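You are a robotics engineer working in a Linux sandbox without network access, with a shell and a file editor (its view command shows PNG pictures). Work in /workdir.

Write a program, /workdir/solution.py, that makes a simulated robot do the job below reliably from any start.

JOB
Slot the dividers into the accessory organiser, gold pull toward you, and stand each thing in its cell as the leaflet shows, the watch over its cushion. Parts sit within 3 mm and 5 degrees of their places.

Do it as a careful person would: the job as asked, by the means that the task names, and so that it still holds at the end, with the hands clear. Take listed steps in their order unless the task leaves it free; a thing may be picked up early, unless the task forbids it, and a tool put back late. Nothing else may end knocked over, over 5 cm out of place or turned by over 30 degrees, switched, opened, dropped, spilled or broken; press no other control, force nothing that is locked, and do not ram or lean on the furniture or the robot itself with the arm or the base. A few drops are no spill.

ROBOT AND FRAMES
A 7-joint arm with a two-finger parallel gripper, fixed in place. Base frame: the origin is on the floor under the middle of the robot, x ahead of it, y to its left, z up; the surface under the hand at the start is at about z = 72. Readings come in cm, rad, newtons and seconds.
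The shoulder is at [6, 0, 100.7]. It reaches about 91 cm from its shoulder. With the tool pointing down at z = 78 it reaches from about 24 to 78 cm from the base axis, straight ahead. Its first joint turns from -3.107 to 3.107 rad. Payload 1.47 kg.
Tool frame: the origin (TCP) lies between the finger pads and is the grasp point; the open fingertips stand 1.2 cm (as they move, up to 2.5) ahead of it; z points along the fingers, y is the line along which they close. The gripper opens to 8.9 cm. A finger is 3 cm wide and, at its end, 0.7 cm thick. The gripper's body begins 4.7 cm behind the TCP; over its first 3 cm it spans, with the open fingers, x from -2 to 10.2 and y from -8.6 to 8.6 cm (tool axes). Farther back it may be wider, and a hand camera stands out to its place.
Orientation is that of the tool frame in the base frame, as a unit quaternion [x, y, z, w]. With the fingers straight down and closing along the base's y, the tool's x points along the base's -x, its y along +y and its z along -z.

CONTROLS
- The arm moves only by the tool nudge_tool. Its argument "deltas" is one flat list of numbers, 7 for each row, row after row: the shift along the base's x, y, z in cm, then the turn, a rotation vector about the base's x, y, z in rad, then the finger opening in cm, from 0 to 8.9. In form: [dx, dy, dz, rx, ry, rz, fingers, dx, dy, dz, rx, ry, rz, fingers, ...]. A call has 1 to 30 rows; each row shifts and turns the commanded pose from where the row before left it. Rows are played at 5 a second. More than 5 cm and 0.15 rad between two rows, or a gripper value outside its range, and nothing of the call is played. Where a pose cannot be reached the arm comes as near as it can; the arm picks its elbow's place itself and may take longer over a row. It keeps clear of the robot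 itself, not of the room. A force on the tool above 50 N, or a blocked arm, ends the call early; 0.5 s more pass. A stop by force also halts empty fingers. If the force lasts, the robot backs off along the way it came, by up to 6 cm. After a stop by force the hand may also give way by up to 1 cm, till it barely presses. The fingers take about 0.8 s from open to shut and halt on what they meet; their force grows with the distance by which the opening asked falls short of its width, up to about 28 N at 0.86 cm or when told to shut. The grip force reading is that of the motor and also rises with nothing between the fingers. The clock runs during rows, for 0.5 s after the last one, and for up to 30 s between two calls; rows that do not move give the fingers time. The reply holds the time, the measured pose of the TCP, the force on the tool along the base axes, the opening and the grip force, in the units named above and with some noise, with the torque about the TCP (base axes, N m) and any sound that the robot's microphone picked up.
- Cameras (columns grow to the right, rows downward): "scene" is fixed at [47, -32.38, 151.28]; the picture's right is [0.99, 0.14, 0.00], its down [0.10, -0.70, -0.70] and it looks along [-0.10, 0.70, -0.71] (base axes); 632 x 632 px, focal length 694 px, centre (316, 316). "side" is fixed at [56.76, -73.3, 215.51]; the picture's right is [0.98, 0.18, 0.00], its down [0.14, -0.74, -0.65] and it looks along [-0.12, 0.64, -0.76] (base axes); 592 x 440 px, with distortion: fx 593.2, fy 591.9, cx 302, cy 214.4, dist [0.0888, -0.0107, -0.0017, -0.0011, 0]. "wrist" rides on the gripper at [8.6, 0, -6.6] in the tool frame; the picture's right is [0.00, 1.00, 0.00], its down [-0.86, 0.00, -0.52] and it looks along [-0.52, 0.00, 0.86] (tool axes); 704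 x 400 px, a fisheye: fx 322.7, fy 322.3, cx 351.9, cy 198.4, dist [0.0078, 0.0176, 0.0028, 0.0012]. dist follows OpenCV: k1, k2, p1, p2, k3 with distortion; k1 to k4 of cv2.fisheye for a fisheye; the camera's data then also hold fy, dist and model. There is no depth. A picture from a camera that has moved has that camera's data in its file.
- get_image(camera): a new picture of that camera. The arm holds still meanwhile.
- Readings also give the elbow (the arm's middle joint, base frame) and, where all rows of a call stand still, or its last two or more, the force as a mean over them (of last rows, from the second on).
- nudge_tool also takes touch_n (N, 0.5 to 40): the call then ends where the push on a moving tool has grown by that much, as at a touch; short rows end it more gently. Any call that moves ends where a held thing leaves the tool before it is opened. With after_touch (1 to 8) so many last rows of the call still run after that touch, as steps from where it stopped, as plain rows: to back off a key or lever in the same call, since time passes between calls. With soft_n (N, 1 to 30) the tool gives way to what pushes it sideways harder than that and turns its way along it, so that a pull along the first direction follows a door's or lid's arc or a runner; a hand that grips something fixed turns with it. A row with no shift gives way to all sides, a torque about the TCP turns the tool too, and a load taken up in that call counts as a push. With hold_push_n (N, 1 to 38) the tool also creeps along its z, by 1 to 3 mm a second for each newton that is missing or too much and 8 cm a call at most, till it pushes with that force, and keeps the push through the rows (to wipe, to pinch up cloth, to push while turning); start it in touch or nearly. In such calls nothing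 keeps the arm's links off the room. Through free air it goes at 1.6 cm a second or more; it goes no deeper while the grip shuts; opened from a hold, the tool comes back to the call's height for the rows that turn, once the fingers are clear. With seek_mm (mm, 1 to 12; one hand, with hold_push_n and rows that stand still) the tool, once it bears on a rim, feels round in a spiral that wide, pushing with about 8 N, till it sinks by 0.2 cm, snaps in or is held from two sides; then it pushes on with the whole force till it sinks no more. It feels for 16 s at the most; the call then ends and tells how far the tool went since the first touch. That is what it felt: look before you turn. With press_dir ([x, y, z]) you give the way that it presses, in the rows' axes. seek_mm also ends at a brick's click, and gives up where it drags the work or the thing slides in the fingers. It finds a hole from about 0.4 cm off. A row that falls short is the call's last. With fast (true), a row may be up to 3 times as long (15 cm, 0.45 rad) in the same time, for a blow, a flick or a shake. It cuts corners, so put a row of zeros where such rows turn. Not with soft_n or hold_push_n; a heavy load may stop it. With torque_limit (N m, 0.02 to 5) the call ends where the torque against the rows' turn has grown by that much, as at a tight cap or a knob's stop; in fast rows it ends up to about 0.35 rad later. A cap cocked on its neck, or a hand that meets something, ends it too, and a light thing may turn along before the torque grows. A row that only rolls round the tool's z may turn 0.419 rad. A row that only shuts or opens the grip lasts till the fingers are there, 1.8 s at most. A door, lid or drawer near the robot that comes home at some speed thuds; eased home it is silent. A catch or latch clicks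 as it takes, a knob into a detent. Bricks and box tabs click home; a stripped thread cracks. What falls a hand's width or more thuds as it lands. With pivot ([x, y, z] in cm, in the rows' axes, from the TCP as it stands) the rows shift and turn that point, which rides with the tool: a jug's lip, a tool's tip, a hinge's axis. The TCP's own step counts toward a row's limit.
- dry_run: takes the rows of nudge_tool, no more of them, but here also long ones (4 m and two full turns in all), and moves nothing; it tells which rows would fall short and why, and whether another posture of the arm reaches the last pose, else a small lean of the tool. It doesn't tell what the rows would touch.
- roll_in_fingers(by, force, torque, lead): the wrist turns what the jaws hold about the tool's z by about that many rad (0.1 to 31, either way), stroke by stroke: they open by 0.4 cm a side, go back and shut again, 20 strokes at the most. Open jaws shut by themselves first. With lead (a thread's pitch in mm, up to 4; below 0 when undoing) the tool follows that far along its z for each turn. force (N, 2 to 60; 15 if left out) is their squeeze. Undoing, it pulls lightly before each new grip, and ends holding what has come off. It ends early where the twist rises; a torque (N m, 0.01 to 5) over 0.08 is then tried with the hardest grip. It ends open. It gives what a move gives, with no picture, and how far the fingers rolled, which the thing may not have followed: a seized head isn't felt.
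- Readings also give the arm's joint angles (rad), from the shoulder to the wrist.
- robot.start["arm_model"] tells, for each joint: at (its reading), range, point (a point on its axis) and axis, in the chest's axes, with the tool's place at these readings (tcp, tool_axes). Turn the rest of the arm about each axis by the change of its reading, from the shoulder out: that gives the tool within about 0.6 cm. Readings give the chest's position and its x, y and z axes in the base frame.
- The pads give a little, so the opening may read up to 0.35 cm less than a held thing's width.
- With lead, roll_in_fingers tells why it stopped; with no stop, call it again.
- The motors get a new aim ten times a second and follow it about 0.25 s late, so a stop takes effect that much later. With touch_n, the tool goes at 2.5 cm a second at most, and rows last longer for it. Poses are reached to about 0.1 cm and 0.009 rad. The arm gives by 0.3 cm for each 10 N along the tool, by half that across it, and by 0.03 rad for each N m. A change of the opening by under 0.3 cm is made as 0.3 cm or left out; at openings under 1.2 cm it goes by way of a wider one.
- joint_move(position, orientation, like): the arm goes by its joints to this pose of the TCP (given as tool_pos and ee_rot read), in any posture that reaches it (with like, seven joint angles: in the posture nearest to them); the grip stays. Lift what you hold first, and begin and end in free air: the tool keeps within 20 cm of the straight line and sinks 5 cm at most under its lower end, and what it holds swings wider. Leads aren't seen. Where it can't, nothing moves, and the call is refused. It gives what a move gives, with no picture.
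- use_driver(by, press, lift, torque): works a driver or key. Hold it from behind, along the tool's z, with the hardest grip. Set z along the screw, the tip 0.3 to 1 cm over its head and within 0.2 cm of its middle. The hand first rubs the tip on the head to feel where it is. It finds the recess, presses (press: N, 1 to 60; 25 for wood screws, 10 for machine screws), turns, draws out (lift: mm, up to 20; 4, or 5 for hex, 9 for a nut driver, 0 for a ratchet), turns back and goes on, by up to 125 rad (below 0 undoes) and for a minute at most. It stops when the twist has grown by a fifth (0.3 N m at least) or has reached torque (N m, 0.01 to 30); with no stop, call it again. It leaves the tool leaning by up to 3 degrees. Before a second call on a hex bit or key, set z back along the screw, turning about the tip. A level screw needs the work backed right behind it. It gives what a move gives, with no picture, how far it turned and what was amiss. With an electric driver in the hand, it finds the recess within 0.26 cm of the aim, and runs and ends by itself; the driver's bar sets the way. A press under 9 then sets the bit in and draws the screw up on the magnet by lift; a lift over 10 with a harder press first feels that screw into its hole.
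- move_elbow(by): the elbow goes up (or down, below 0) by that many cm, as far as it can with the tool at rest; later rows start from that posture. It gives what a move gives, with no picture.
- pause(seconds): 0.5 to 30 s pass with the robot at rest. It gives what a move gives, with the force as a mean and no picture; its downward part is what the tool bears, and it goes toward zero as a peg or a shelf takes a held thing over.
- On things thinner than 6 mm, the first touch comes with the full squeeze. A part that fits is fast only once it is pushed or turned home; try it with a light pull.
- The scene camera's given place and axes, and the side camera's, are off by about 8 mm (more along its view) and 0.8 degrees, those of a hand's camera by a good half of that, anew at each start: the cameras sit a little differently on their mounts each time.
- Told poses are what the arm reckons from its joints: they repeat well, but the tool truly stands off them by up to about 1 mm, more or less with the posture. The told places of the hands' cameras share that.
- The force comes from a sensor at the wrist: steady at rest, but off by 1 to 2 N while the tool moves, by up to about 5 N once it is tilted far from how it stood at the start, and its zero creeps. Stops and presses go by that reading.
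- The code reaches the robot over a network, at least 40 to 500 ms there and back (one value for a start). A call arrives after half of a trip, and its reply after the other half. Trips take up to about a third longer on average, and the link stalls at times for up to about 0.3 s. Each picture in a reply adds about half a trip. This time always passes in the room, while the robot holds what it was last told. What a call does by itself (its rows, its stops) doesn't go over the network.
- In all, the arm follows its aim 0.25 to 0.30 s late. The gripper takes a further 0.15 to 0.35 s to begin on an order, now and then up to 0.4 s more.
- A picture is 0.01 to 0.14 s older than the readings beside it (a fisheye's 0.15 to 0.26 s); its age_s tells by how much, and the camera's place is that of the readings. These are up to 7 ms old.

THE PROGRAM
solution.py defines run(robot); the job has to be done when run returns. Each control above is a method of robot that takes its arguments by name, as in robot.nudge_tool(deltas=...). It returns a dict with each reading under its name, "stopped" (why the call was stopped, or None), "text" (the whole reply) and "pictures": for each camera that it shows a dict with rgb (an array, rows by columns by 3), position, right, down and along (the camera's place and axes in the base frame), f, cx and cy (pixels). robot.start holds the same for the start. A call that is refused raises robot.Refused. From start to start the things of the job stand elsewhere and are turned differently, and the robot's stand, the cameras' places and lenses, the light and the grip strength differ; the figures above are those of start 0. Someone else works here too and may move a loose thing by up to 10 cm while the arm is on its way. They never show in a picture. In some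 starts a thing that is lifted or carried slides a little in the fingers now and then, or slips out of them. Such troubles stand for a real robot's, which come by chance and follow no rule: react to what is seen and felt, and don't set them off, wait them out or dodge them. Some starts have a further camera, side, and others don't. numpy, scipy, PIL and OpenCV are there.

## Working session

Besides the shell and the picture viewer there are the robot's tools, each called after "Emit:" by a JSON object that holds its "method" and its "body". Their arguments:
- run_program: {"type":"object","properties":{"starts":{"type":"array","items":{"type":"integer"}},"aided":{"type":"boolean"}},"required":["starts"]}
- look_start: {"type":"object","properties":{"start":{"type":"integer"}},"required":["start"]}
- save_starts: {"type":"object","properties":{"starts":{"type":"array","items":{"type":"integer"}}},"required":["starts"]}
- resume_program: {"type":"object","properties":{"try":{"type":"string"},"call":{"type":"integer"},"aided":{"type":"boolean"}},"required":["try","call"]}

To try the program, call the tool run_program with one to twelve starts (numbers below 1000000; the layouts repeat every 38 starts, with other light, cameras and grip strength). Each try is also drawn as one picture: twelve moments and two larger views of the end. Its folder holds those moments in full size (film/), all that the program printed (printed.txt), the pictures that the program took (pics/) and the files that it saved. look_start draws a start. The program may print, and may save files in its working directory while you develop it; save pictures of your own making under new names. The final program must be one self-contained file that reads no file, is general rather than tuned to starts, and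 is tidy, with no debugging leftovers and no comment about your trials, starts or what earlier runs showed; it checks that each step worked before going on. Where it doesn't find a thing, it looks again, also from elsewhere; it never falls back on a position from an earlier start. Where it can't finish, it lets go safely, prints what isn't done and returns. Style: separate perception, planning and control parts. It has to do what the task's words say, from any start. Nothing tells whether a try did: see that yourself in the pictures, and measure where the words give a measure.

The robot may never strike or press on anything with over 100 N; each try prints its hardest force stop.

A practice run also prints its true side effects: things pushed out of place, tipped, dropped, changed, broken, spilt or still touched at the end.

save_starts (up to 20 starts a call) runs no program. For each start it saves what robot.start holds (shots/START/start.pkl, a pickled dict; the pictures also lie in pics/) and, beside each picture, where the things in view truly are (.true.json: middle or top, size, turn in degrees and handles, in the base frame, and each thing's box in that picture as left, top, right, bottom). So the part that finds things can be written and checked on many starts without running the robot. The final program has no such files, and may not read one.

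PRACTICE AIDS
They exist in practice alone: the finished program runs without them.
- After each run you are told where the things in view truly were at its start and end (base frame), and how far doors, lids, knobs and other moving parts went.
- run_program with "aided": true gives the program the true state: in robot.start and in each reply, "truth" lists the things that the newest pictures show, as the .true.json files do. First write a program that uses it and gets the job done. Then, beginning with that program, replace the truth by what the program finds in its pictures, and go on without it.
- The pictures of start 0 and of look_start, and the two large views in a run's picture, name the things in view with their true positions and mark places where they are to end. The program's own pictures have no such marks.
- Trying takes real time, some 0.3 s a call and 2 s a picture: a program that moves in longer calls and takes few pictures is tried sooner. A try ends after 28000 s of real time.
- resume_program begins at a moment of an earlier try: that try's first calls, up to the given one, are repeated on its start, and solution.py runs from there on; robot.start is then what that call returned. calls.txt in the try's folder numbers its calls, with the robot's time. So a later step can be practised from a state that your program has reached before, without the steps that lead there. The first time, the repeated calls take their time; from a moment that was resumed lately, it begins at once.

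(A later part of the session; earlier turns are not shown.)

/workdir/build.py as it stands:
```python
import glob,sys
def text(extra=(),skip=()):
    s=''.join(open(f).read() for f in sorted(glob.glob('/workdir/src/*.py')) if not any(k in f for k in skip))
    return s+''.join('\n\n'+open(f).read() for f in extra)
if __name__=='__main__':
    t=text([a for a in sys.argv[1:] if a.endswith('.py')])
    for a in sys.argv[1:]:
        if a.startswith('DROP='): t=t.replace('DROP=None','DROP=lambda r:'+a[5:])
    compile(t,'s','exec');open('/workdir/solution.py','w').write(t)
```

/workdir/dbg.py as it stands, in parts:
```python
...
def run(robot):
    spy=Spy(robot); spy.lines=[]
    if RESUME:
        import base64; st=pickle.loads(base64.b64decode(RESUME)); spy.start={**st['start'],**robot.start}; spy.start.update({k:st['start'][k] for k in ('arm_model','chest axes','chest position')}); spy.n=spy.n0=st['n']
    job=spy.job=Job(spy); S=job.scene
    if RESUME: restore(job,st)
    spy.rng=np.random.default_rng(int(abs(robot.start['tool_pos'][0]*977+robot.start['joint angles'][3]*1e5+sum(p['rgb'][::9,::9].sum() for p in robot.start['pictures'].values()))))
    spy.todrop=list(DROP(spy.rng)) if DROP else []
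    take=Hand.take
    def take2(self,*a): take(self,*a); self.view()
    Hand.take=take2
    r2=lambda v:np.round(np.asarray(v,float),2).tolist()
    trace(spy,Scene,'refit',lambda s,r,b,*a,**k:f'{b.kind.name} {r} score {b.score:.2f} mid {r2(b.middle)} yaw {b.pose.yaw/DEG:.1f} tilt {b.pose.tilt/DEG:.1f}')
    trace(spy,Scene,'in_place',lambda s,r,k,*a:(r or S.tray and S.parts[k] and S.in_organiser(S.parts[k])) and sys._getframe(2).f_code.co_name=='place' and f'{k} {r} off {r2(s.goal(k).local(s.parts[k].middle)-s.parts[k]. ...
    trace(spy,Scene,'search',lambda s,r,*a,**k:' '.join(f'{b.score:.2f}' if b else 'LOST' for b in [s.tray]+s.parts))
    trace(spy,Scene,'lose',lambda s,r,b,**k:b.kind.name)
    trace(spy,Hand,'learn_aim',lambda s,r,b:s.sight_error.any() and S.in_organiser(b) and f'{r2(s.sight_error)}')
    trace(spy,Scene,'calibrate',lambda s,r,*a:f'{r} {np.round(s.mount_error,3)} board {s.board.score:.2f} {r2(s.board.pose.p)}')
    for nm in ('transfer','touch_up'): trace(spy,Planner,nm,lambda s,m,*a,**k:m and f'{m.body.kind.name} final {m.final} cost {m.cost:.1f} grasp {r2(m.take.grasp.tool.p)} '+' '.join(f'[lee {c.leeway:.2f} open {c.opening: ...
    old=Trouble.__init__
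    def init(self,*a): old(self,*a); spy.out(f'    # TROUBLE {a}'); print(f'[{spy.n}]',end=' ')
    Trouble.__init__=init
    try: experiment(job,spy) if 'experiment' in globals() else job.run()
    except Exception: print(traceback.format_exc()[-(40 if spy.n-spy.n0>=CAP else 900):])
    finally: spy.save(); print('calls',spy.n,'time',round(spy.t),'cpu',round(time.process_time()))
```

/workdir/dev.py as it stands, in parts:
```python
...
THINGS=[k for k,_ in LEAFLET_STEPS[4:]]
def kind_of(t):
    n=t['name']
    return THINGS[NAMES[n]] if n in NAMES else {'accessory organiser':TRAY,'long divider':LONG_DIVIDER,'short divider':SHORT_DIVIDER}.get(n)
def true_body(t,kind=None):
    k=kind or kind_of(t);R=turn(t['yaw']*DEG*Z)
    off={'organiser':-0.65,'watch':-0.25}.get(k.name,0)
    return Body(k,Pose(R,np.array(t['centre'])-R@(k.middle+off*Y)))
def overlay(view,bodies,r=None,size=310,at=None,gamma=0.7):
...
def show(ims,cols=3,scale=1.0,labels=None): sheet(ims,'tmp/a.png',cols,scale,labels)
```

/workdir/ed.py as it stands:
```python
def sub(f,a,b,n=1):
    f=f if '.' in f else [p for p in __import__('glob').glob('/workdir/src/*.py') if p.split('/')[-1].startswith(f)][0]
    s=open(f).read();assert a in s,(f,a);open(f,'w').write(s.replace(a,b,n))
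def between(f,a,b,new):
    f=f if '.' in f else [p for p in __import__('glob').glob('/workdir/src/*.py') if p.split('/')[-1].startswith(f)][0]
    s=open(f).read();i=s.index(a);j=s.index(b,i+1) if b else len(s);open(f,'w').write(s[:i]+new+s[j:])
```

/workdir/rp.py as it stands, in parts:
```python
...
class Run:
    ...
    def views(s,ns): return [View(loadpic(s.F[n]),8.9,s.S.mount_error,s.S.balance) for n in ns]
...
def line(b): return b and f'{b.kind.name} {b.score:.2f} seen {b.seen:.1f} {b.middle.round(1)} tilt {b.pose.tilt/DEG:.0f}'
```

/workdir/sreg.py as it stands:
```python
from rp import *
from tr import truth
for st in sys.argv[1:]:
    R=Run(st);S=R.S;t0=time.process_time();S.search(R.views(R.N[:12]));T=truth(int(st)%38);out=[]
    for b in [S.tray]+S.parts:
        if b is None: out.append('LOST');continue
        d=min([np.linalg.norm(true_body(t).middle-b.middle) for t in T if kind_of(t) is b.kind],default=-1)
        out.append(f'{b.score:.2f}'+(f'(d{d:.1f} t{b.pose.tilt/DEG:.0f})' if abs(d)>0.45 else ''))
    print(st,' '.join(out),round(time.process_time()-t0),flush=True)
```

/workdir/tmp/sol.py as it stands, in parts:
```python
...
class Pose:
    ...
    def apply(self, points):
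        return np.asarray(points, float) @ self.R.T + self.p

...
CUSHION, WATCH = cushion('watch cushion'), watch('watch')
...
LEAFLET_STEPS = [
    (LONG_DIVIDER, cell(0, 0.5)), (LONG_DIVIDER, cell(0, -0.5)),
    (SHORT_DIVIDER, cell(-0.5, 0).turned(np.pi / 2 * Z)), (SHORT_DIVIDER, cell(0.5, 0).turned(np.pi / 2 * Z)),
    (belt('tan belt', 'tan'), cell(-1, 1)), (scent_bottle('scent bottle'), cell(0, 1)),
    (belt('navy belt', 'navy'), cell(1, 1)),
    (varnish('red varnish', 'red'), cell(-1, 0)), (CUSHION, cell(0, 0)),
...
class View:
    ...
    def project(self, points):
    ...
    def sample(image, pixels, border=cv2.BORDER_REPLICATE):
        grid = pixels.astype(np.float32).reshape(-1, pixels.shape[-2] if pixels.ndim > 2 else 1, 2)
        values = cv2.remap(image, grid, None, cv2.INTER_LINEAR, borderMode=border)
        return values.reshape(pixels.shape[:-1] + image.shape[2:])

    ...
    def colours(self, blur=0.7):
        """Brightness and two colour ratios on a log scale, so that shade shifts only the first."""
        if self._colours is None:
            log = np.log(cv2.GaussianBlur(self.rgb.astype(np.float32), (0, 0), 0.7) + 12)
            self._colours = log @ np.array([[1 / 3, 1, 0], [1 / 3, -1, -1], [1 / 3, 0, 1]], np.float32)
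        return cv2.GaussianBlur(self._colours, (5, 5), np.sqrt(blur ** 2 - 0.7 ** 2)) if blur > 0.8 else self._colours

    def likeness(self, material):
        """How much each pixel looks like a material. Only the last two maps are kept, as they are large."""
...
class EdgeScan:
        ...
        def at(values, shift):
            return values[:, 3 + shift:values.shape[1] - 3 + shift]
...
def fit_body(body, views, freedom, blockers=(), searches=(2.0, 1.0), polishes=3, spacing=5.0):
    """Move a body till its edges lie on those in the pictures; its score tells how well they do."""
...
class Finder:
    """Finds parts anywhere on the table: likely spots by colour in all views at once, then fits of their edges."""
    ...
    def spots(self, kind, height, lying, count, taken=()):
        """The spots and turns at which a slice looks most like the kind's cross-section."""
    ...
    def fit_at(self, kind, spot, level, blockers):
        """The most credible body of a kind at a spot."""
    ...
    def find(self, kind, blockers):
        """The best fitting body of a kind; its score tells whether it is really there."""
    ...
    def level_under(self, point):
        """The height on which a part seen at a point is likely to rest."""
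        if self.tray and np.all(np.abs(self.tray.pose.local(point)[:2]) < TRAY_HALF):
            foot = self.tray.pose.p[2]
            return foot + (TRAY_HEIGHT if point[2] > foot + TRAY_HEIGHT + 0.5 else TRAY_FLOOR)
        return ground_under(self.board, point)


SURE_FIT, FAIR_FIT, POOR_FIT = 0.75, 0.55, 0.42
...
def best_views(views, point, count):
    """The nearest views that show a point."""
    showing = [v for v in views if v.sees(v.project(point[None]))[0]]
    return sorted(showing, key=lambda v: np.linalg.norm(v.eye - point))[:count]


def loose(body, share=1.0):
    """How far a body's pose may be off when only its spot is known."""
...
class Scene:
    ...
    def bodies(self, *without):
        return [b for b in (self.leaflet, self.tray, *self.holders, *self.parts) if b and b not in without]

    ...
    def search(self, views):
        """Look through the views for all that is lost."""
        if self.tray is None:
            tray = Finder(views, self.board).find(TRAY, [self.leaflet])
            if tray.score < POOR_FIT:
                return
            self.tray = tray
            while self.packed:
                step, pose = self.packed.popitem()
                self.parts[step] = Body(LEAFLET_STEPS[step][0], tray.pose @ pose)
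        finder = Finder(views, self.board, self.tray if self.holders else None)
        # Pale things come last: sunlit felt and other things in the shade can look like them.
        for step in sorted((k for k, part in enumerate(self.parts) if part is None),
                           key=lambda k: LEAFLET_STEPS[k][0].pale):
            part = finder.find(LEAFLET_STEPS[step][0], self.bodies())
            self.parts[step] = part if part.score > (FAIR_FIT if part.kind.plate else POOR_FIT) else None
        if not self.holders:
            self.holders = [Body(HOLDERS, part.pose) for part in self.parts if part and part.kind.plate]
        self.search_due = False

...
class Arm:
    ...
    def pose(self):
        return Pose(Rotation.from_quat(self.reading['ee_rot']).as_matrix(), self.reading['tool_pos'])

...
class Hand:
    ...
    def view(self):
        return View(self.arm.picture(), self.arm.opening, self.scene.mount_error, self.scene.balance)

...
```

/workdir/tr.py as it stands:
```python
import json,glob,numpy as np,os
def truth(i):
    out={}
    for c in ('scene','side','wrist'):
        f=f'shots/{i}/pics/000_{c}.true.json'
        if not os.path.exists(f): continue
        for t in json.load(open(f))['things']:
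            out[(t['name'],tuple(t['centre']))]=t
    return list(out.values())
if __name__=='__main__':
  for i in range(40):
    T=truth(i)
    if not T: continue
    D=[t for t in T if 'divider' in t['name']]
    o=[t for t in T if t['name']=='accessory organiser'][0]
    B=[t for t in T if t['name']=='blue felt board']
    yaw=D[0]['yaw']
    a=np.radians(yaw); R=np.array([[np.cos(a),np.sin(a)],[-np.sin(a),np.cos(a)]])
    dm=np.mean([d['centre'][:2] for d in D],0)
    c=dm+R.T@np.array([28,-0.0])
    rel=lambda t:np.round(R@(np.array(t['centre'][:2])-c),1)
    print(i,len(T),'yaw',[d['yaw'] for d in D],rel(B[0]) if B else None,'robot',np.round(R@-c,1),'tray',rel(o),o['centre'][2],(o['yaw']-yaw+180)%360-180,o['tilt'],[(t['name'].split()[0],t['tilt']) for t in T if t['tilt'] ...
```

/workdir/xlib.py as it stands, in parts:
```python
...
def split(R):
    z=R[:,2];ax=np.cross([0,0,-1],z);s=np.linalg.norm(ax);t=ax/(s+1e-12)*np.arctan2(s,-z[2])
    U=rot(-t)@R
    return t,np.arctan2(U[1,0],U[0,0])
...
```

View /workdir/tmp/a.png

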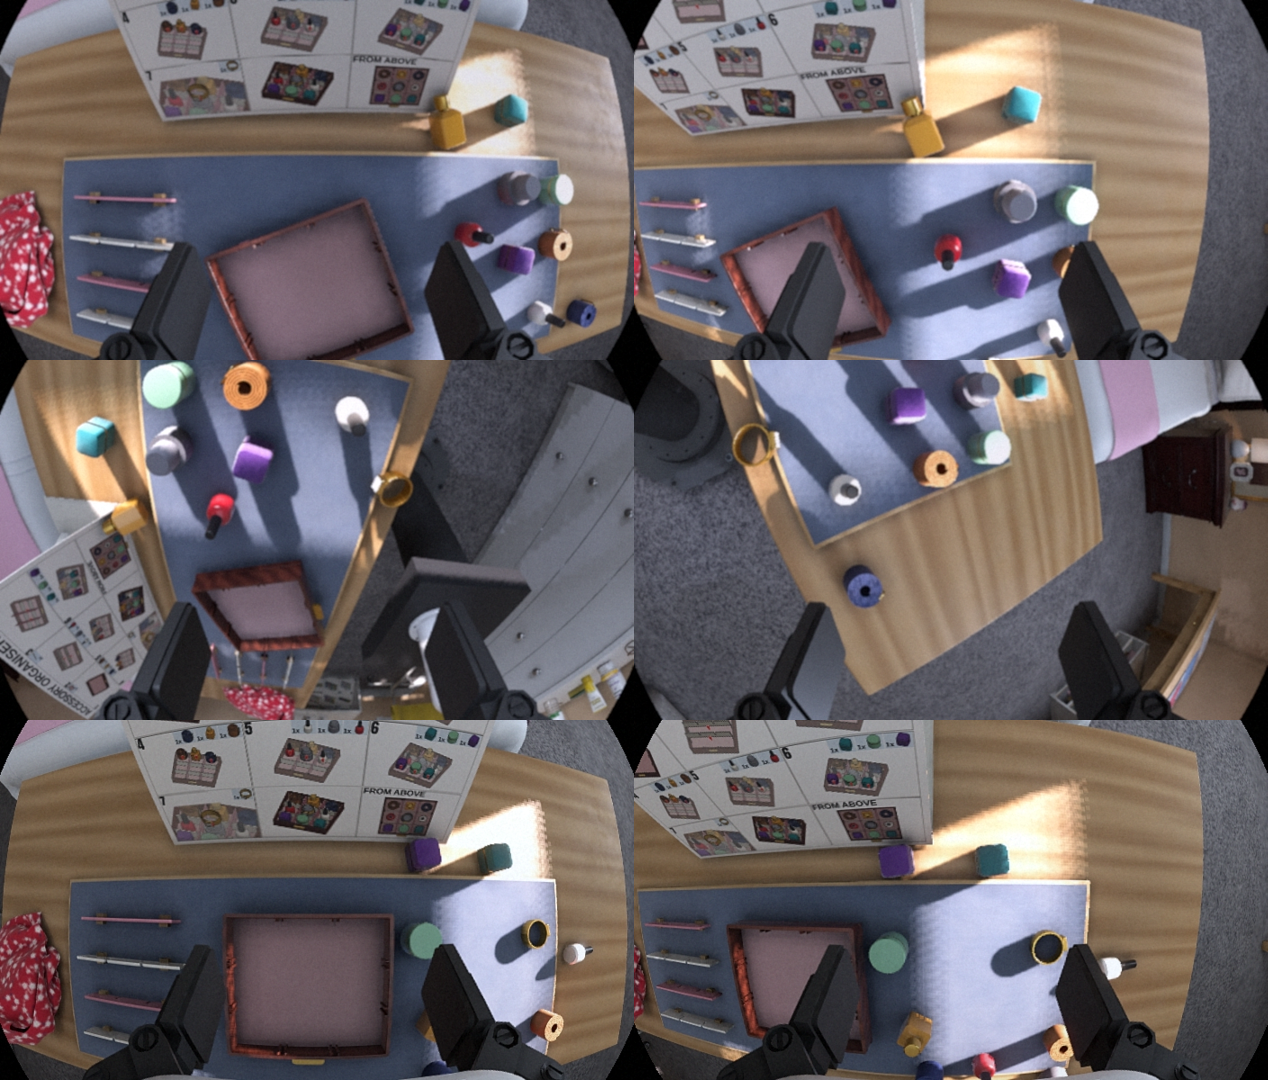

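```bash
cd /workdir; cat > tmp/a.py <<'E'
import sys;sys.path.insert(0,'/workdir')
from rp import *
from tr import truth
ims=[]
R=Run(143);S=R.S;V=R.views(R.N[:12]);T={kind_of(t):true_body(t) for t in truth(29) if kind_of(t)}
for kind in (THINGS[7],THINGS[0],WATCH,THINGS[4]):
    b=T[kind];m=kind.solids[0].material;vs=best_views(V,b.middle,5)
    f=fit_body(b,V,loose(b,.5),[o for o in T.values() if o is not b],(1.2,));print(line(f))
    for v in vs:
        top=v.project(b.pose.apply([(1.5,0,kind.height)]));print('   ',v.sample(v.rgb,top)[0],v.sample(v.colours(),top)[0]-S.balance,v.sample(v.likeness(m),top))
    ims+=[overlay(v,[],50,130,b.middle,1) for v in vs]
    for v in vs:
        o=v.rgb;v.rgb=np.dstack([(255*v.likeness(m)).astype('u1')]*3);ims.append(overlay(v,[],50,130,b.middle,1));v.rgb=o
F=Finder(V,S.board);k=THINGS[7]
for s in F.spots(k,0.6,False,8,[]): print(round(s.strength,2),s.pose.p,line(F.fit_at(k,s,F.level_under(s.pose.p),[])))
show(ims,10)
E
python3 tmp/a.py
```

```text
balm pot 0.43 seen 6.8 [ 56.2 -40.   75.2] tilt 4
    [235 232 241] [ 0.92  0.07 -0.16] [0.01]
    [233 255 251] [ 0.96 -0.03 -0.21] [0.86]
    [255 252 255] [ 0.99  0.07 -0.19] [0.01]
    [255 255 255] [ 0.99  0.06 -0.2 ] [0.02]
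    [240 239 247] [ 0.94  0.06 -0.16] [0.01]
tan belt 0.62 seen 6.1 [ 47.2 -40.2  75. ] tilt 4
    [228 150  94] [ 0.47  0.46 -0.63] [1.]
    [230 169 116] [ 0.59  0.35 -0.54] [0.34]
    [239 185 136] [ 0.67  0.3  -0.48] [0.04]
    [253 215 173] [ 0.81  0.22 -0.4 ] [0.01]
    [252 251 254] [ 0.98  0.06 -0.18] [0.]
watch 0.56 seen 7.1 [ 27.3 -29.5  73.5] tilt 12
    [54 43 33] [-0.58  0.24 -0.41] [1.]
    [46 39 35] [-0.64  0.19 -0.3 ] [0.93]
    [76 48 16] [-0.59  0.43 -0.92] [1.]
    [72 59 49] [-0.3   0.23 -0.36] [0.85]
    [57 46 39] [-0.51  0.24 -0.34] [0.84]
watch cushion 0.68 seen 7.8 [ 56.5 -31.5  76. ] tilt 1
    [110 116 137] [ 0.31  0.02 -0.04] [0.53]
    [110 118 139] [ 0.34  0.   -0.05] [0.43]
    [121 125 149] [ 0.4   0.02 -0.04] [0.7]
    [100 104 124] [ 0.22  0.03 -0.03] [0.35]
    [120 126 148] [ 0.37  0.01 -0.04] [0.54]
0.26 [ 56.31 -40.1   73.45] balm pot 0.42 seen 7.0 [ 56.2 -40.   75.2] tilt 3
0.15 [ 68.32 -32.11  73.45] balm pot 0.45 seen 6.1 [ 69.1 -32.4  73.9] tilt 13
0.1 [67.15 15.89 73.45] balm pot 0.21 seen 6.2 [69.6 14.4 75.2] tilt 76
0.06 [ 70.73 -12.51  73.45] balm pot 0.14 seen 8.0 [ 70.7 -13.2  74.4] tilt 0
0.05 [71.94  3.09 73.45] balm pot 0.15 seen 7.1 [71.4  3.4 74.2] tilt 0
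0.04 [70.35 15.89 73.45] balm pot 0.20 seen 6.1 [69.8 15.9 75.4] tilt 4
0.03 [ 71.92 -34.51  73.45] balm pot 0.06 seen 5.8 [ 72.  -34.4  74.8] tilt 20
0.03 [ 74.72 -29.31  73.45] balm pot 0.03 seen 5.9 [ 75.1 -29.   74.7] tilt 4
```

View /workdir/tmp/a.png

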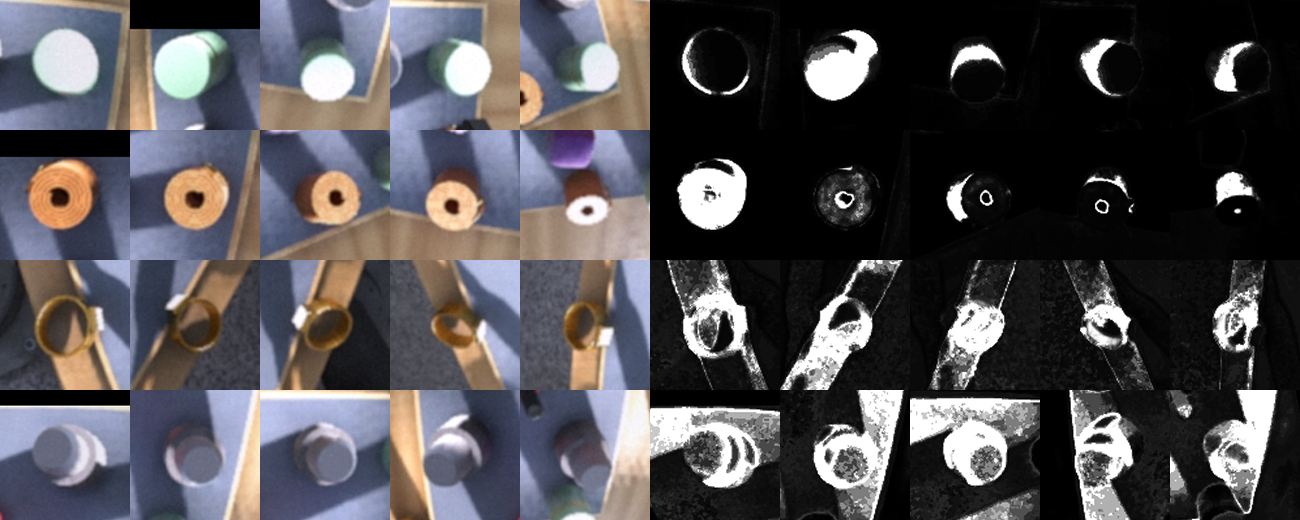

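```bash
cd /workdir; cat > tmp/e.py <<'E'
import sys;sys.path.insert(0,'/workdir')
from ed import *
between('d_','        for index in np.unique(solid[solid >= 0]):','        return support, sharp','''        # Sunlight washes the colour out of the things' glossy tops, so there it cannot speak against an edge.
        glare = np.clip((at(colour, -2)[..., 0] - view.balance[0] - 0.5) / 0.25, 0, 0.85) * (kind.reach < 6)
        for index in np.unique(solid[solid >= 0]):
            rows = solid == index
            if kind.solids[index].material:
                like = view.sample(view.likeness(kind.solids[index].material), line[rows])
                inside, outside = (at(like, -2) + at(like, -3)) / 2, (at(like, 2) + at(like, 3)) / 2
                support[rows] *= (0.25 + 0.75 * np.maximum(inside, glare[rows])) * (1 - 0.4 * outside)
                support[rows] += 0.35 * (inside - outside)
''')
E
python3 tmp/e.py; cat > fp.py <<'E'
"""true score and best false score (true one left as unknown) for each thing"""
from rp import *
from tr import truth
for st in sys.argv[1:]:
    R=Run(st);S=R.S;V=R.views(R.N[:12]);T={kind_of(t):true_body(t) for t in truth(int(st)%38) if kind_of(t)};F=Finder(V,S.board);out=[]
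    for k in THINGS:
        a=b=-1
        for s in F.spots(k,0.6,False,4,[S.leaflet]):
            f=F.fit_at(k,s,F.level_under(s.pose.p),[S.leaflet])
            d=np.linalg.norm(f.middle-T[k].middle)
            if d<1: a=max(a,f.score)
            elif d>3.5: b=max(b,f.score)
        out.append(f'{k.name.split()[0]} {a:.2f}/{b:.2f}')
    print(st,' '.join(out),flush=True)
E
python3 -c "import dev"; (OMP_NUM_THREADS=1 python3 fp.py 143 122 > tmp/t1.txt 2>&1 & sleep 3; OMP_NUM_THREADS=1 python3 fp.py 128 137 >tmp/t2.txt 2>&1; wait); cat tmp/t1.txt tmp/t2.txt
```

```text
143 tan 0.70/0.43 scent 0.73/0.40 navy 1.16/0.31 red 1.00/0.57 watch 0.69/0.33 white 0.84/0.35 purple 0.85/0.14 balm 0.61/0.53 teal 0.92/0.39 watch 0.54/0.25
122 tan 1.11/0.48 scent 0.90/0.37 navy 0.88/0.15 red 0.82/0.57 watch 0.91/0.39 white 0.75/0.35 purple 0.92/0.14 balm 0.79/0.09 teal 0.89/0.42 watch 0.75/0.36
128 tan 0.79/0.49 scent 0.65/0.26 navy 0.81/0.28 red 0.84/0.52 watch -1.00/0.43 white 0.78/0.43 purple 1.05/0.21 balm 0.70/0.18 teal 0.76/0.35 watch 0.81/0.37
137 tan 0.94/0.49 scent 0.96/0.36 navy 1.08/0.15 red 1.04/0.61 watch 1.00/0.42 white 1.00/0.38 purple 1.02/0.19 balm 0.93/0.26 teal 1.08/0.28 watch 0.51/0.40
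```

```bash
cd /workdir; cat > tmp/e.py <<'E'
import sys;sys.path.insert(0,'/workdir')
from ed import *
between('f_','        # Pale things come last','        if not self.holders:','''        # Sure finds come first, and pale things last: sunlit felt and other things in the shade can look like them.
        steps = sorted(range(len(self.parts)), key=lambda step: LEAFLET_STEPS[step][0].pale)
        for least, step in itertools.product((SURE_FIT, POOR_FIT), steps):
            if self.parts[step] is None:
                part = finder.find(LEAFLET_STEPS[step][0], self.bodies())
                self.parts[step] = part if part.score > max(least, FAIR_FIT * part.kind.plate) else None
''')
E
python3 tmp/e.py; python3 -c "import dev"; (OMP_NUM_THREADS=1 python3 sreg.py 143 > tmp/t1.txt 2>&1 & sleep 3; OMP_NUM_THREADS=1 python3 sreg.py 128 >tmp/t2.txt 2>&1; wait); cat tmp/t1.txt tmp/t2.txt; sed -i "s/'cpu',round(time.process_time()))/'cpu',round(time.process_time()),'MB',__import__('resource').getrusage(0).ru_maxrss\/\/1024)/" dbg.py; python3 build.py dbg.py
```

```text
143 0.70 0.96 0.91 0.96 0.96 0.72 0.73 1.12 0.97 0.68 0.81 0.86 0.59 0.92 0.49 73
128 0.55 0.83 0.84 0.91 0.91 0.87 0.64 1.09 0.82 0.80 0.78 1.04 0.72 0.77 0.96 41
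```

Emit:
{"method": "run_program", "body": {"starts": [125,132,143,137,128,133,146], "aided": true}}

```text
start 125: the program ran to its end; ended at 1107 s after 576 calls; force stops 0; side effects: none; picture: runs/028_start125/film.png
truly, at the start (base frame, cm): accessory organiser middle [50.6, -2.7, 75.0], turned -19.0 degrees; long divider middle [36.8, 27.9, 74.4], turned -91.0 degrees; short divider middle [43.3, 27.8, 74.4], turned -91.0 degrees; long divider middle [49.8, 27.7, 74.4], turned -91.0 degrees; short divider middle [56.3, 27.6, 74.4], turned -91.0 degrees; coiled tan belt middle [46.6, -45.9, 74.5], turned 103.0 degrees; amber scent bottle middle [68.3, -33.3, 73.9], turned -107.0 degrees; coiled navy belt middle [30.0, -22.7, 74.9], turned 63.0 degrees; red nail varnish middle [32.9, -31.5, 76.5], turned 162.0 degrees; watch cushion middle [29.7, -38.8, 75.9], turned -19.0 degrees; white nail varnish middle [51.2, -23.2, 76.5], turned -58.0 degrees; purple ring case middle [58.4, -22.2, 75.2], turned -2.0 degrees; green balm pot middle [27.7, -14.0, 74.8], turned 52.0 degrees; teal ring case middle [43.9, -38.5, 75.2], turned -13.0 degrees; gold bangle watch middle [40.2, -22.7, 73.8], turned -7.0 degrees; blue felt board middle [46.3, -0.3, 73.0], turned -91.0 degrees
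truly, at the end (base frame, cm): accessory organiser middle [46.7, -0.1, 75.0], turned -91.0 degrees; long divider middle [50.4, -0.1, 75.7], turned -91.0 degrees; short divider middle [47.3, -3.5, 75.7], turned 179.0 degrees; long divider middle [44.2, 0.0, 75.7], turned -91.0 degrees; short divider middle [47.4, 3.5, 75.7], turned 179.0 degrees; coiled tan belt middle [53.6, 6.8, 76.2], turned -90.0 degrees; amber scent bottle middle [53.6, -0.1, 77.8], turned -91.0 degrees; coiled navy belt middle [53.5, -7.1, 76.2], turned -91.0 degrees; red nail varnish middle [47.6, 6.9, 77.8], turned -153.0 degrees; watch cushion middle [47.4, 0.1, 77.2], turned 41.0 degrees; white nail varnish middle [47.3, -7.2, 77.8], turned -27.0 degrees; purple ring case middle [41.3, 7.1, 76.5], turned -1.0 degrees; green balm pot middle [41.2, 0.2, 76.5], turned -100.0 degrees; teal ring case middle [41.1, -6.9, 76.5], turned -91.0 degrees; gold bangle watch middle [47.1, -0.1, 78.3], turned -91.0 degrees; blue felt board middle [46.3, -0.3, 73.0], turned -91.0 degrees
Everything is in its place.
calls 576 time 1107 cpu 127 MB 312

start 132: the program ran to its end; ended at 1512 s after 688 calls; force stops 0; side effects: none; picture: runs/028_start132/film.png
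truly, at the start (base frame, cm): accessory organiser middle [44.1, 8.5, 75.0], turned -95.0 degrees; long divider middle [35.5, 33.0, 74.4], turned -90.0 degrees; short divider middle [42.0, 33.0, 74.4], turned -90.0 degrees; long divider middle [48.5, 33.0, 74.4], turned -90.0 degrees; short divider middle [55.0, 33.0, 74.4], turned -90.0 degrees; coiled tan belt middle [48.9, -32.6, 74.9], turned 23.0 degrees; amber scent bottle middle [40.3, -44.3, 73.9], turned -79.0 degrees; coiled navy belt middle [30.0, -15.5, 74.9], turned -123.0 degrees; red nail varnish middle [27.0, -33.3, 75.6], turned -54.0 degrees; watch cushion middle [28.9, -44.8, 75.0], turned 59.0 degrees; white nail varnish middle [43.9, -8.3, 76.5], turned 25.0 degrees; purple ring case middle [44.0, -25.0, 75.2], turned -55.0 degrees; green balm pot middle [57.3, -35.6, 75.2], turned 28.0 degrees; teal ring case middle [64.5, -16.5, 74.3], turned 1.0 degrees; gold bangle watch middle [57.2, -10.9, 73.8], turned -97.0 degrees; blue felt board middle [45.5, 5.0, 73.0], turned -90.0 degrees
truly, at the end (base frame, cm): accessory organiser middle [45.9, 8.2, 75.0], turned -91.0 degrees; long divider middle [43.5, 8.2, 75.7], turned -91.0 degrees; short divider middle [46.6, 4.7, 75.7], turned 179.0 degrees; long divider middle [49.7, 8.1, 75.7], turned -91.0 degrees; short divider middle [46.6, 11.7, 75.7], turned 179.0 degrees; coiled tan belt middle [52.8, 15.1, 76.2], turned -91.0 degrees; amber scent bottle middle [52.7, 8.1, 77.8], turned -1.0 degrees; coiled navy belt middle [52.6, 1.3, 76.2], turned -90.0 degrees; red nail varnish middle [46.6, 15.1, 77.8], turned 6.0 degrees; watch cushion middle [46.6, 8.0, 77.2], turned 103.0 degrees; white nail varnish middle [46.4, 1.3, 77.8], turned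 39.0 degrees; purple ring case middle [40.4, 15.1, 76.5], turned -1.0 degrees; green balm pot middle [40.4, 8.3, 76.5], turned 10.0 degrees; teal ring case middle [40.3, 1.2, 76.5], turned 89.0 degrees; gold bangle watch middle [46.4, 8.1, 78.3], turned -92.0 degrees; blue felt board middle [45.5, 5.0, 73.0], turned -90.0 degrees
Everything is in its place.
calls 688 time 1511 cpu 144 MB 314

start 143: the program ran to its end; ended at 1434 s after 811 calls; force stops 0; side effects: none; picture: runs/028_start143/film.png
truly, at the start (base frame, cm): accessory organiser middle [42.1, -0.7, 75.0], turned -69.0 degrees; long divider middle [35.5, 28.0, 74.4], turned -90.0 degrees; short divider middle [42.0, 28.0, 74.4], turned -90.0 degrees; long divider middle [48.5, 28.0, 74.4], turned -90.0 degrees; short divider middle [55.0, 28.0, 74.4], turned -90.0 degrees; coiled tan belt middle [47.2, -40.0, 74.9], turned -30.0 degrees; amber scent bottle middle [66.3, -19.2, 75.2], turned -69.0 degrees; coiled navy belt middle [32.9, -50.6, 74.0], turned -62.0 degrees; red nail varnish middle [50.1, -22.7, 76.5], turned -113.0 degrees; watch cushion middle [56.6, -31.3, 75.9], turned -67.0 degrees; white nail varnish middle [35.5, -38.4, 76.5], turned -14.0 degrees; purple ring case middle [45.8, -31.2, 75.2], turned 167.0 degrees; green balm pot middle [56.1, -39.7, 75.2], turned -108.0 degrees; teal ring case middle [68.9, -32.2, 74.3], turned 75.0 degrees; gold bangle watch middle [27.6, -29.5, 73.5], turned 78.0 degrees; blue felt board middle [45.5, 0.0, 73.0], turned -90.0 degrees
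truly, at the end (base frame, cm): accessory organiser middle [45.9, -0.1, 75.0], turned -90.0 degrees; long divider middle [49.6, -0.1, 75.7], turned 90.0 degrees; short divider middle [46.5, -3.6, 75.7], turned -180.0 degrees; long divider middle [43.4, -0.1, 75.7], turned 90.0 degrees; short divider middle [46.4, 3.3, 75.7], turned -180.0 degrees; coiled tan belt middle [52.7, 6.9, 76.2], turned -89.0 degrees; amber scent bottle middle [52.8, -0.2, 77.8], turned 0.0 degrees; coiled navy belt middle [52.7, -7.0, 76.2], turned -89.0 degrees; red nail varnish middle [46.5, 6.8, 77.8], turned -83.0 degrees; watch cushion middle [46.5, -0.3, 77.2], turned -33.0 degrees; white nail varnish middle [46.4, -7.1, 77.8], turned 46.0 degrees; purple ring case middle [40.3, 6.9, 76.5], turned -180.0 degrees; green balm pot middle [40.2, -0.2, 76.5], turned -63.0 degrees; teal ring case middle [40.4, -7.2, 76.5], turned 0.0 degrees; gold bangle watch middle [46.2, -0.2, 78.3], turned -91.0 degrees; blue felt board middle [45.5, 0.0, 73.0], turned -90.0 degrees
[164] short divider: it slipped out of the fingers
[266] short divider: it slipped out of the fingers
[533] watch cushion: it slipped out of the fingers
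[705] teal ring case: it slipped out of the fingers
Everything is in its place.
calls 811 time 1434 cpu 247 MB 326

start 137: the program ran to its end; ended at 1236 s after 626 calls; force stops 0; side effects: none; picture: runs/028_start137/film.png
truly, at the start (base frame, cm): accessory organiser middle [39.7, 41.8, 75.0], turned 60.0 degrees; long divider middle [15.9, 55.5, 74.4], turned -45.0 degrees; short divider middle [20.5, 60.1, 74.4], turned -45.0 degrees; long divider middle [25.1, 64.7, 74.4], turned -45.0 degrees; short divider middle [29.7, 69.3, 74.4], turned -45.0 degrees; coiled tan belt middle [76.3, 15.1, 74.9], turned 41.0 degrees; amber scent bottle middle [62.3, 14.1, 76.5], turned 148.0 degrees; coiled navy belt middle [73.3, 4.0, 74.0], turned -78.0 degrees; red nail varnish middle [72.7, 21.1, 76.5], turned 110.0 degrees; watch cushion middle [58.2, 5.2, 75.9], turned 19.0 degrees; white nail varnish middle [53.7, 13.4, 76.5], turned 168.0 degrees; purple ring case middle [53.0, 24.4, 75.2], turned 89.0 degrees; green balm pot middle [58.5, 36.7, 75.2], turned 144.0 degrees; teal ring case middle [82.4, 29.7, 74.3], turned 49.0 degrees; gold bangle watch middle [82.9, 37.7, 72.9], turned 74.0 degrees; blue felt board middle [42.8, 42.8, 73.0], turned -45.0 degrees
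truly, at the end (base frame, cm): accessory organiser middle [41.6, 44.4, 75.0], turned -45.0 degrees; long divider middle [44.2, 47.1, 75.7], turned 135.0 degrees; short divider middle [44.4, 42.4, 75.7], turned -135.0 degrees; long divider middle [39.8, 42.7, 75.7], turned 135.0 degrees; short divider middle [39.6, 47.4, 75.7], turned -135.0 degrees; coiled tan belt middle [41.4, 54.2, 76.2], turned -45.0 degrees; amber scent bottle middle [46.4, 49.3, 77.8], turned -135.0 degrees; coiled navy belt middle [51.3, 44.3, 76.2], turned -44.0 degrees; red nail varnish middle [37.0, 49.9, 77.8], turned -139.0 degrees; watch cushion middle [42.2, 44.9, 77.2], turned 59.0 degrees; white nail varnish middle [46.9, 39.9, 77.8], turned -162.0 degrees; purple ring case middle [32.7, 45.4, 76.5], turned 135.0 degrees; green balm pot middle [37.6, 40.5, 76.5], turned 114.0 degrees; teal ring case middle [42.7, 35.6, 76.5], turned -135.0 degrees; gold bangle watch middle [41.8, 44.7, 78.3], turned -45.0 degrees; blue felt board middle [42.7, 42.8, 73.0], turned -45.0 degrees
[311] red varnish: it slipped out of the fingers
Everything is in its place.
calls 626 time 1236 cpu 158 MB 300

start 128: the program ran to its end; ended at 1576 s after 809 calls; force stops 0; side effects: none; picture: runs/028_start128/film.png
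truly, at the start (base frame, cm): accessory organiser middle [32.4, 39.5, 75.0], turned -45.0 degrees; long divider middle [5.3, 52.0, 74.4], turned -45.0 degrees; short divider middle [9.9, 56.6, 74.4], turned -45.0 degrees; long divider middle [14.5, 61.2, 74.4], turned -45.0 degrees; short divider middle [19.1, 65.8, 74.4], turned -45.0 degrees; coiled tan belt middle [54.6, 4.4, 74.9], turned -114.0 degrees; amber scent bottle middle [41.1, 22.6, 76.5], turned 16.0 degrees; coiled navy belt middle [35.8, 14.7, 74.9], turned -127.0 degrees; red nail varnish middle [43.3, 10.1, 76.5], turned -125.0 degrees; watch cushion middle [48.3, -2.7, 75.5], turned -103.0 degrees; white nail varnish middle [69.5, 6.1, 73.5], turned -107.0 degrees; purple ring case middle [57.2, 41.2, 74.3], turned -127.0 degrees; green balm pot middle [47.9, 33.5, 75.2], turned 54.0 degrees; teal ring case middle [66.1, 32.4, 74.3], turned 143.0 degrees; gold bangle watch middle [63.5, 17.9, 73.8], turned 57.0 degrees
truly, at the end (base frame, cm): accessory organiser middle [32.4, 39.5, 75.0], turned -45.0 degrees; long divider middle [35.0, 42.2, 75.7], turned -45.0 degrees; short divider middle [35.3, 37.5, 75.7], turned -135.0 degrees; long divider middle [30.6, 37.8, 75.7], turned 135.0 degrees; short divider middle [30.4, 42.5, 75.7], turned -135.0 degrees; coiled tan belt middle [32.3, 49.3, 76.2], turned -43.0 degrees; amber scent bottle middle [37.2, 44.4, 77.8], turned -45.0 degrees; coiled navy belt middle [42.2, 39.4, 76.2], turned -45.0 degrees; red nail varnish middle [28.0, 44.9, 77.8], turned -94.0 degrees; watch cushion middle [32.8, 40.0, 77.2], turned -74.0 degrees; white nail varnish middle [37.8, 34.9, 77.8], turned -75.0 degrees; purple ring case middle [23.7, 40.6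, 76.5], turned -45.0 degrees; green balm pot middle [28.5, 35.6, 76.5], turned 84.0 degrees; teal ring case middle [33.4, 30.7, 76.5], turned -135.0 degrees; gold bangle watch middle [32.6, 39.8, 78.3], turned -47.0 degrees
[167] short divider: it slipped out of the fingers
[412] watch cushion: the organiser has moved
[495] white varnish: it slipped out of the fingers
[760] watch: the organiser has moved
Everything is in its place.
calls 809 time 1576 cpu 294 MB 320

start 133: the program ran to its end; ended at 1373 s after 624 calls; force stops 0; side effects: none; picture: runs/028_start133/film.png
truly, at the start (base frame, cm): accessory organiser middle [44.6, 48.3, 75.0], turned -132.0 degrees; long divider middle [10.9, 60.0, 74.4], turned -45.0 degrees; short divider middle [15.4, 64.7, 74.4], turned -45.0 degrees; long divider middle [20.0, 69.3, 74.4], turned -45.0 degrees; short divider middle [24.6, 73.9, 74.4], turned -45.0 degrees; coiled tan belt middle [65.6, 22.4, 74.9], turned 25.0 degrees; amber scent bottle middle [75.1, 43.2, 75.6], turned -144.0 degrees; coiled navy belt middle [42.5, 25.7, 74.9], turned -45.0 degrees; red nail varnish middle [71.7, 27.0, 76.5], turned -82.0 degrees; watch cushion middle [54.2, 11.1, 75.9], turned 0.0 degrees; white nail varnish middle [74.8, 13.0, 73.5], turned -141.0 degrees; purple ring case middle [69.9, 4.6, 74.3], turned -142.0 degrees; green balm pot middle [63.2, 41.1, 75.2], turned -55.0 degrees; teal ring case middle [81.1, 39.3, 74.3], turned -158.0 degrees; gold bangle watch middle [49.6, 18.6, 73.8], turned 77.0 degrees; blue felt board middle [37.8, 47.4, 73.0], turned -45.0 degrees
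truly, at the end (base frame, cm): accessory organiser middle [37.7, 48.0, 75.0], turned -44.0 degrees; long divider middle [40.3, 50.6, 75.7], turned 136.0 degrees; short divider middle [40.6, 46.0, 75.7], turned -134.0 degrees; long divider middle [36.0, 46.2, 75.7], turned 136.0 degrees; short divider middle [35.7, 50.9, 75.7], turned -134.0 degrees; coiled tan belt middle [37.6, 57.8, 76.2], turned -44.0 degrees; amber scent bottle middle [42.3, 52.9, 77.8], turned 46.0 degrees; coiled navy belt middle [47.6, 48.1, 76.2], turned -44.0 degrees; red nail varnish middle [33.3, 53.3, 77.8], turned -52.0 degrees; watch cushion middle [38.2, 48.4, 77.2], turned 31.0 degrees; white nail varnish middle [43.3, 43.5, 77.8], turned 57.0 degrees; purple ring case middle [28.8, 48.8, 76.5], turned -134.0 degrees; green balm pot middle [33.8, 44.0, 76.5], turned -54.0 degrees; teal ring case middle [38.9, 39.3, 76.5], turned 46.0 degrees; gold bangle watch middle [37.9, 48.2, 78.3], turned -44.0 degrees; blue felt board middle [37.8, 47.4, 73.0], turned -45.0 degrees
[479] balm pot: the fingers met something
Everything is in its place.
calls 624 time 1373 cpu 156 MB 335

start 146: the program ran to its end; ended at 1406 s after 780 calls; force stops 0; side effects: none; picture: runs/028_start146/film.png
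truly, at the start (base frame, cm): accessory organiser middle [30.1, 47.6, 75.0], turned 57.0 degrees; long divider middle [5.7, 57.8, 74.4], turned -45.0 degrees; short divider middle [10.3, 62.4, 74.4], turned -45.0 degrees; long divider middle [14.9, 67.0, 74.4], turned -45.0 degrees; short divider middle [19.5, 71.6, 74.4], turned -45.0 degrees; coiled tan belt middle [62.7, 36.1, 74.9], turned 35.0 degrees; amber scent bottle middle [50.3, 19.8, 76.5], turned -95.0 degrees; coiled navy belt middle [63.1, 23.8, 74.9], turned -65.0 degrees; red nail varnish middle [62.4, 4.8, 73.5], turned 17.0 degrees; watch cushion middle [50.7, 3.4, 75.9], turned 70.0 degrees; white nail varnish middle [43.3, 30.3, 76.5], turned -115.0 degrees; purple ring case middle [56.3, 46.9, 74.8], turned -61.0 degrees; green balm pot middle [66.2, 13.7, 74.7], turned 30.0 degrees; teal ring case middle [38.7, 21.6, 75.2], turned 9.0 degrees; gold bangle watch middle [45.0, 15.4, 73.8], turned -45.0 degrees
truly, at the end (base frame, cm): accessory organiser middle [32.8, 45.4, 75.0], turned -45.0 degrees; long divider middle [35.5, 48.0, 75.7], turned 135.0 degrees; short divider middle [35.7, 43.4, 75.7], turned -135.0 degrees; long divider middle [31.0, 43.7, 75.7], turned -45.0 degrees; short divider middle [30.8, 48.4, 75.7], turned -135.0 degrees; coiled tan belt middle [32.7, 55.2, 76.2], turned -45.0 degrees; amber scent bottle middle [37.6, 50.2, 77.8], turned -135.0 degrees; coiled navy belt middle [42.5, 45.3, 76.2], turned -44.0 degrees; red nail varnish middle [28.3, 50.8, 77.8], turned 126.0 degrees; watch cushion middle [33.4, 45.8, 77.2], turned 116.0 degrees; white nail varnish middle [38.2, 40.9, 77.8], turned -115.0 degrees; purple ring case middle [23.9, 46.5, 76.5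], turned 135.0 degrees; green balm pot middle [28.8, 41.4, 76.5], turned 39.0 degrees; teal ring case middle [33.9, 36.5, 76.5], turned 135.0 degrees; gold bangle watch middle [33.2, 45.8, 78.3], turned -45.0 degrees
[221] tan belt: it slipped out of the fingers
[320] navy belt: it slipped out of the fingers
[524] purple ring case: it slipped out of the fingers
[604] balm pot: it slipped out of the fingers
[645] balm pot: it has moved
Everything is in its place.
calls 780 time 1406 cpu 172 MB 340
```

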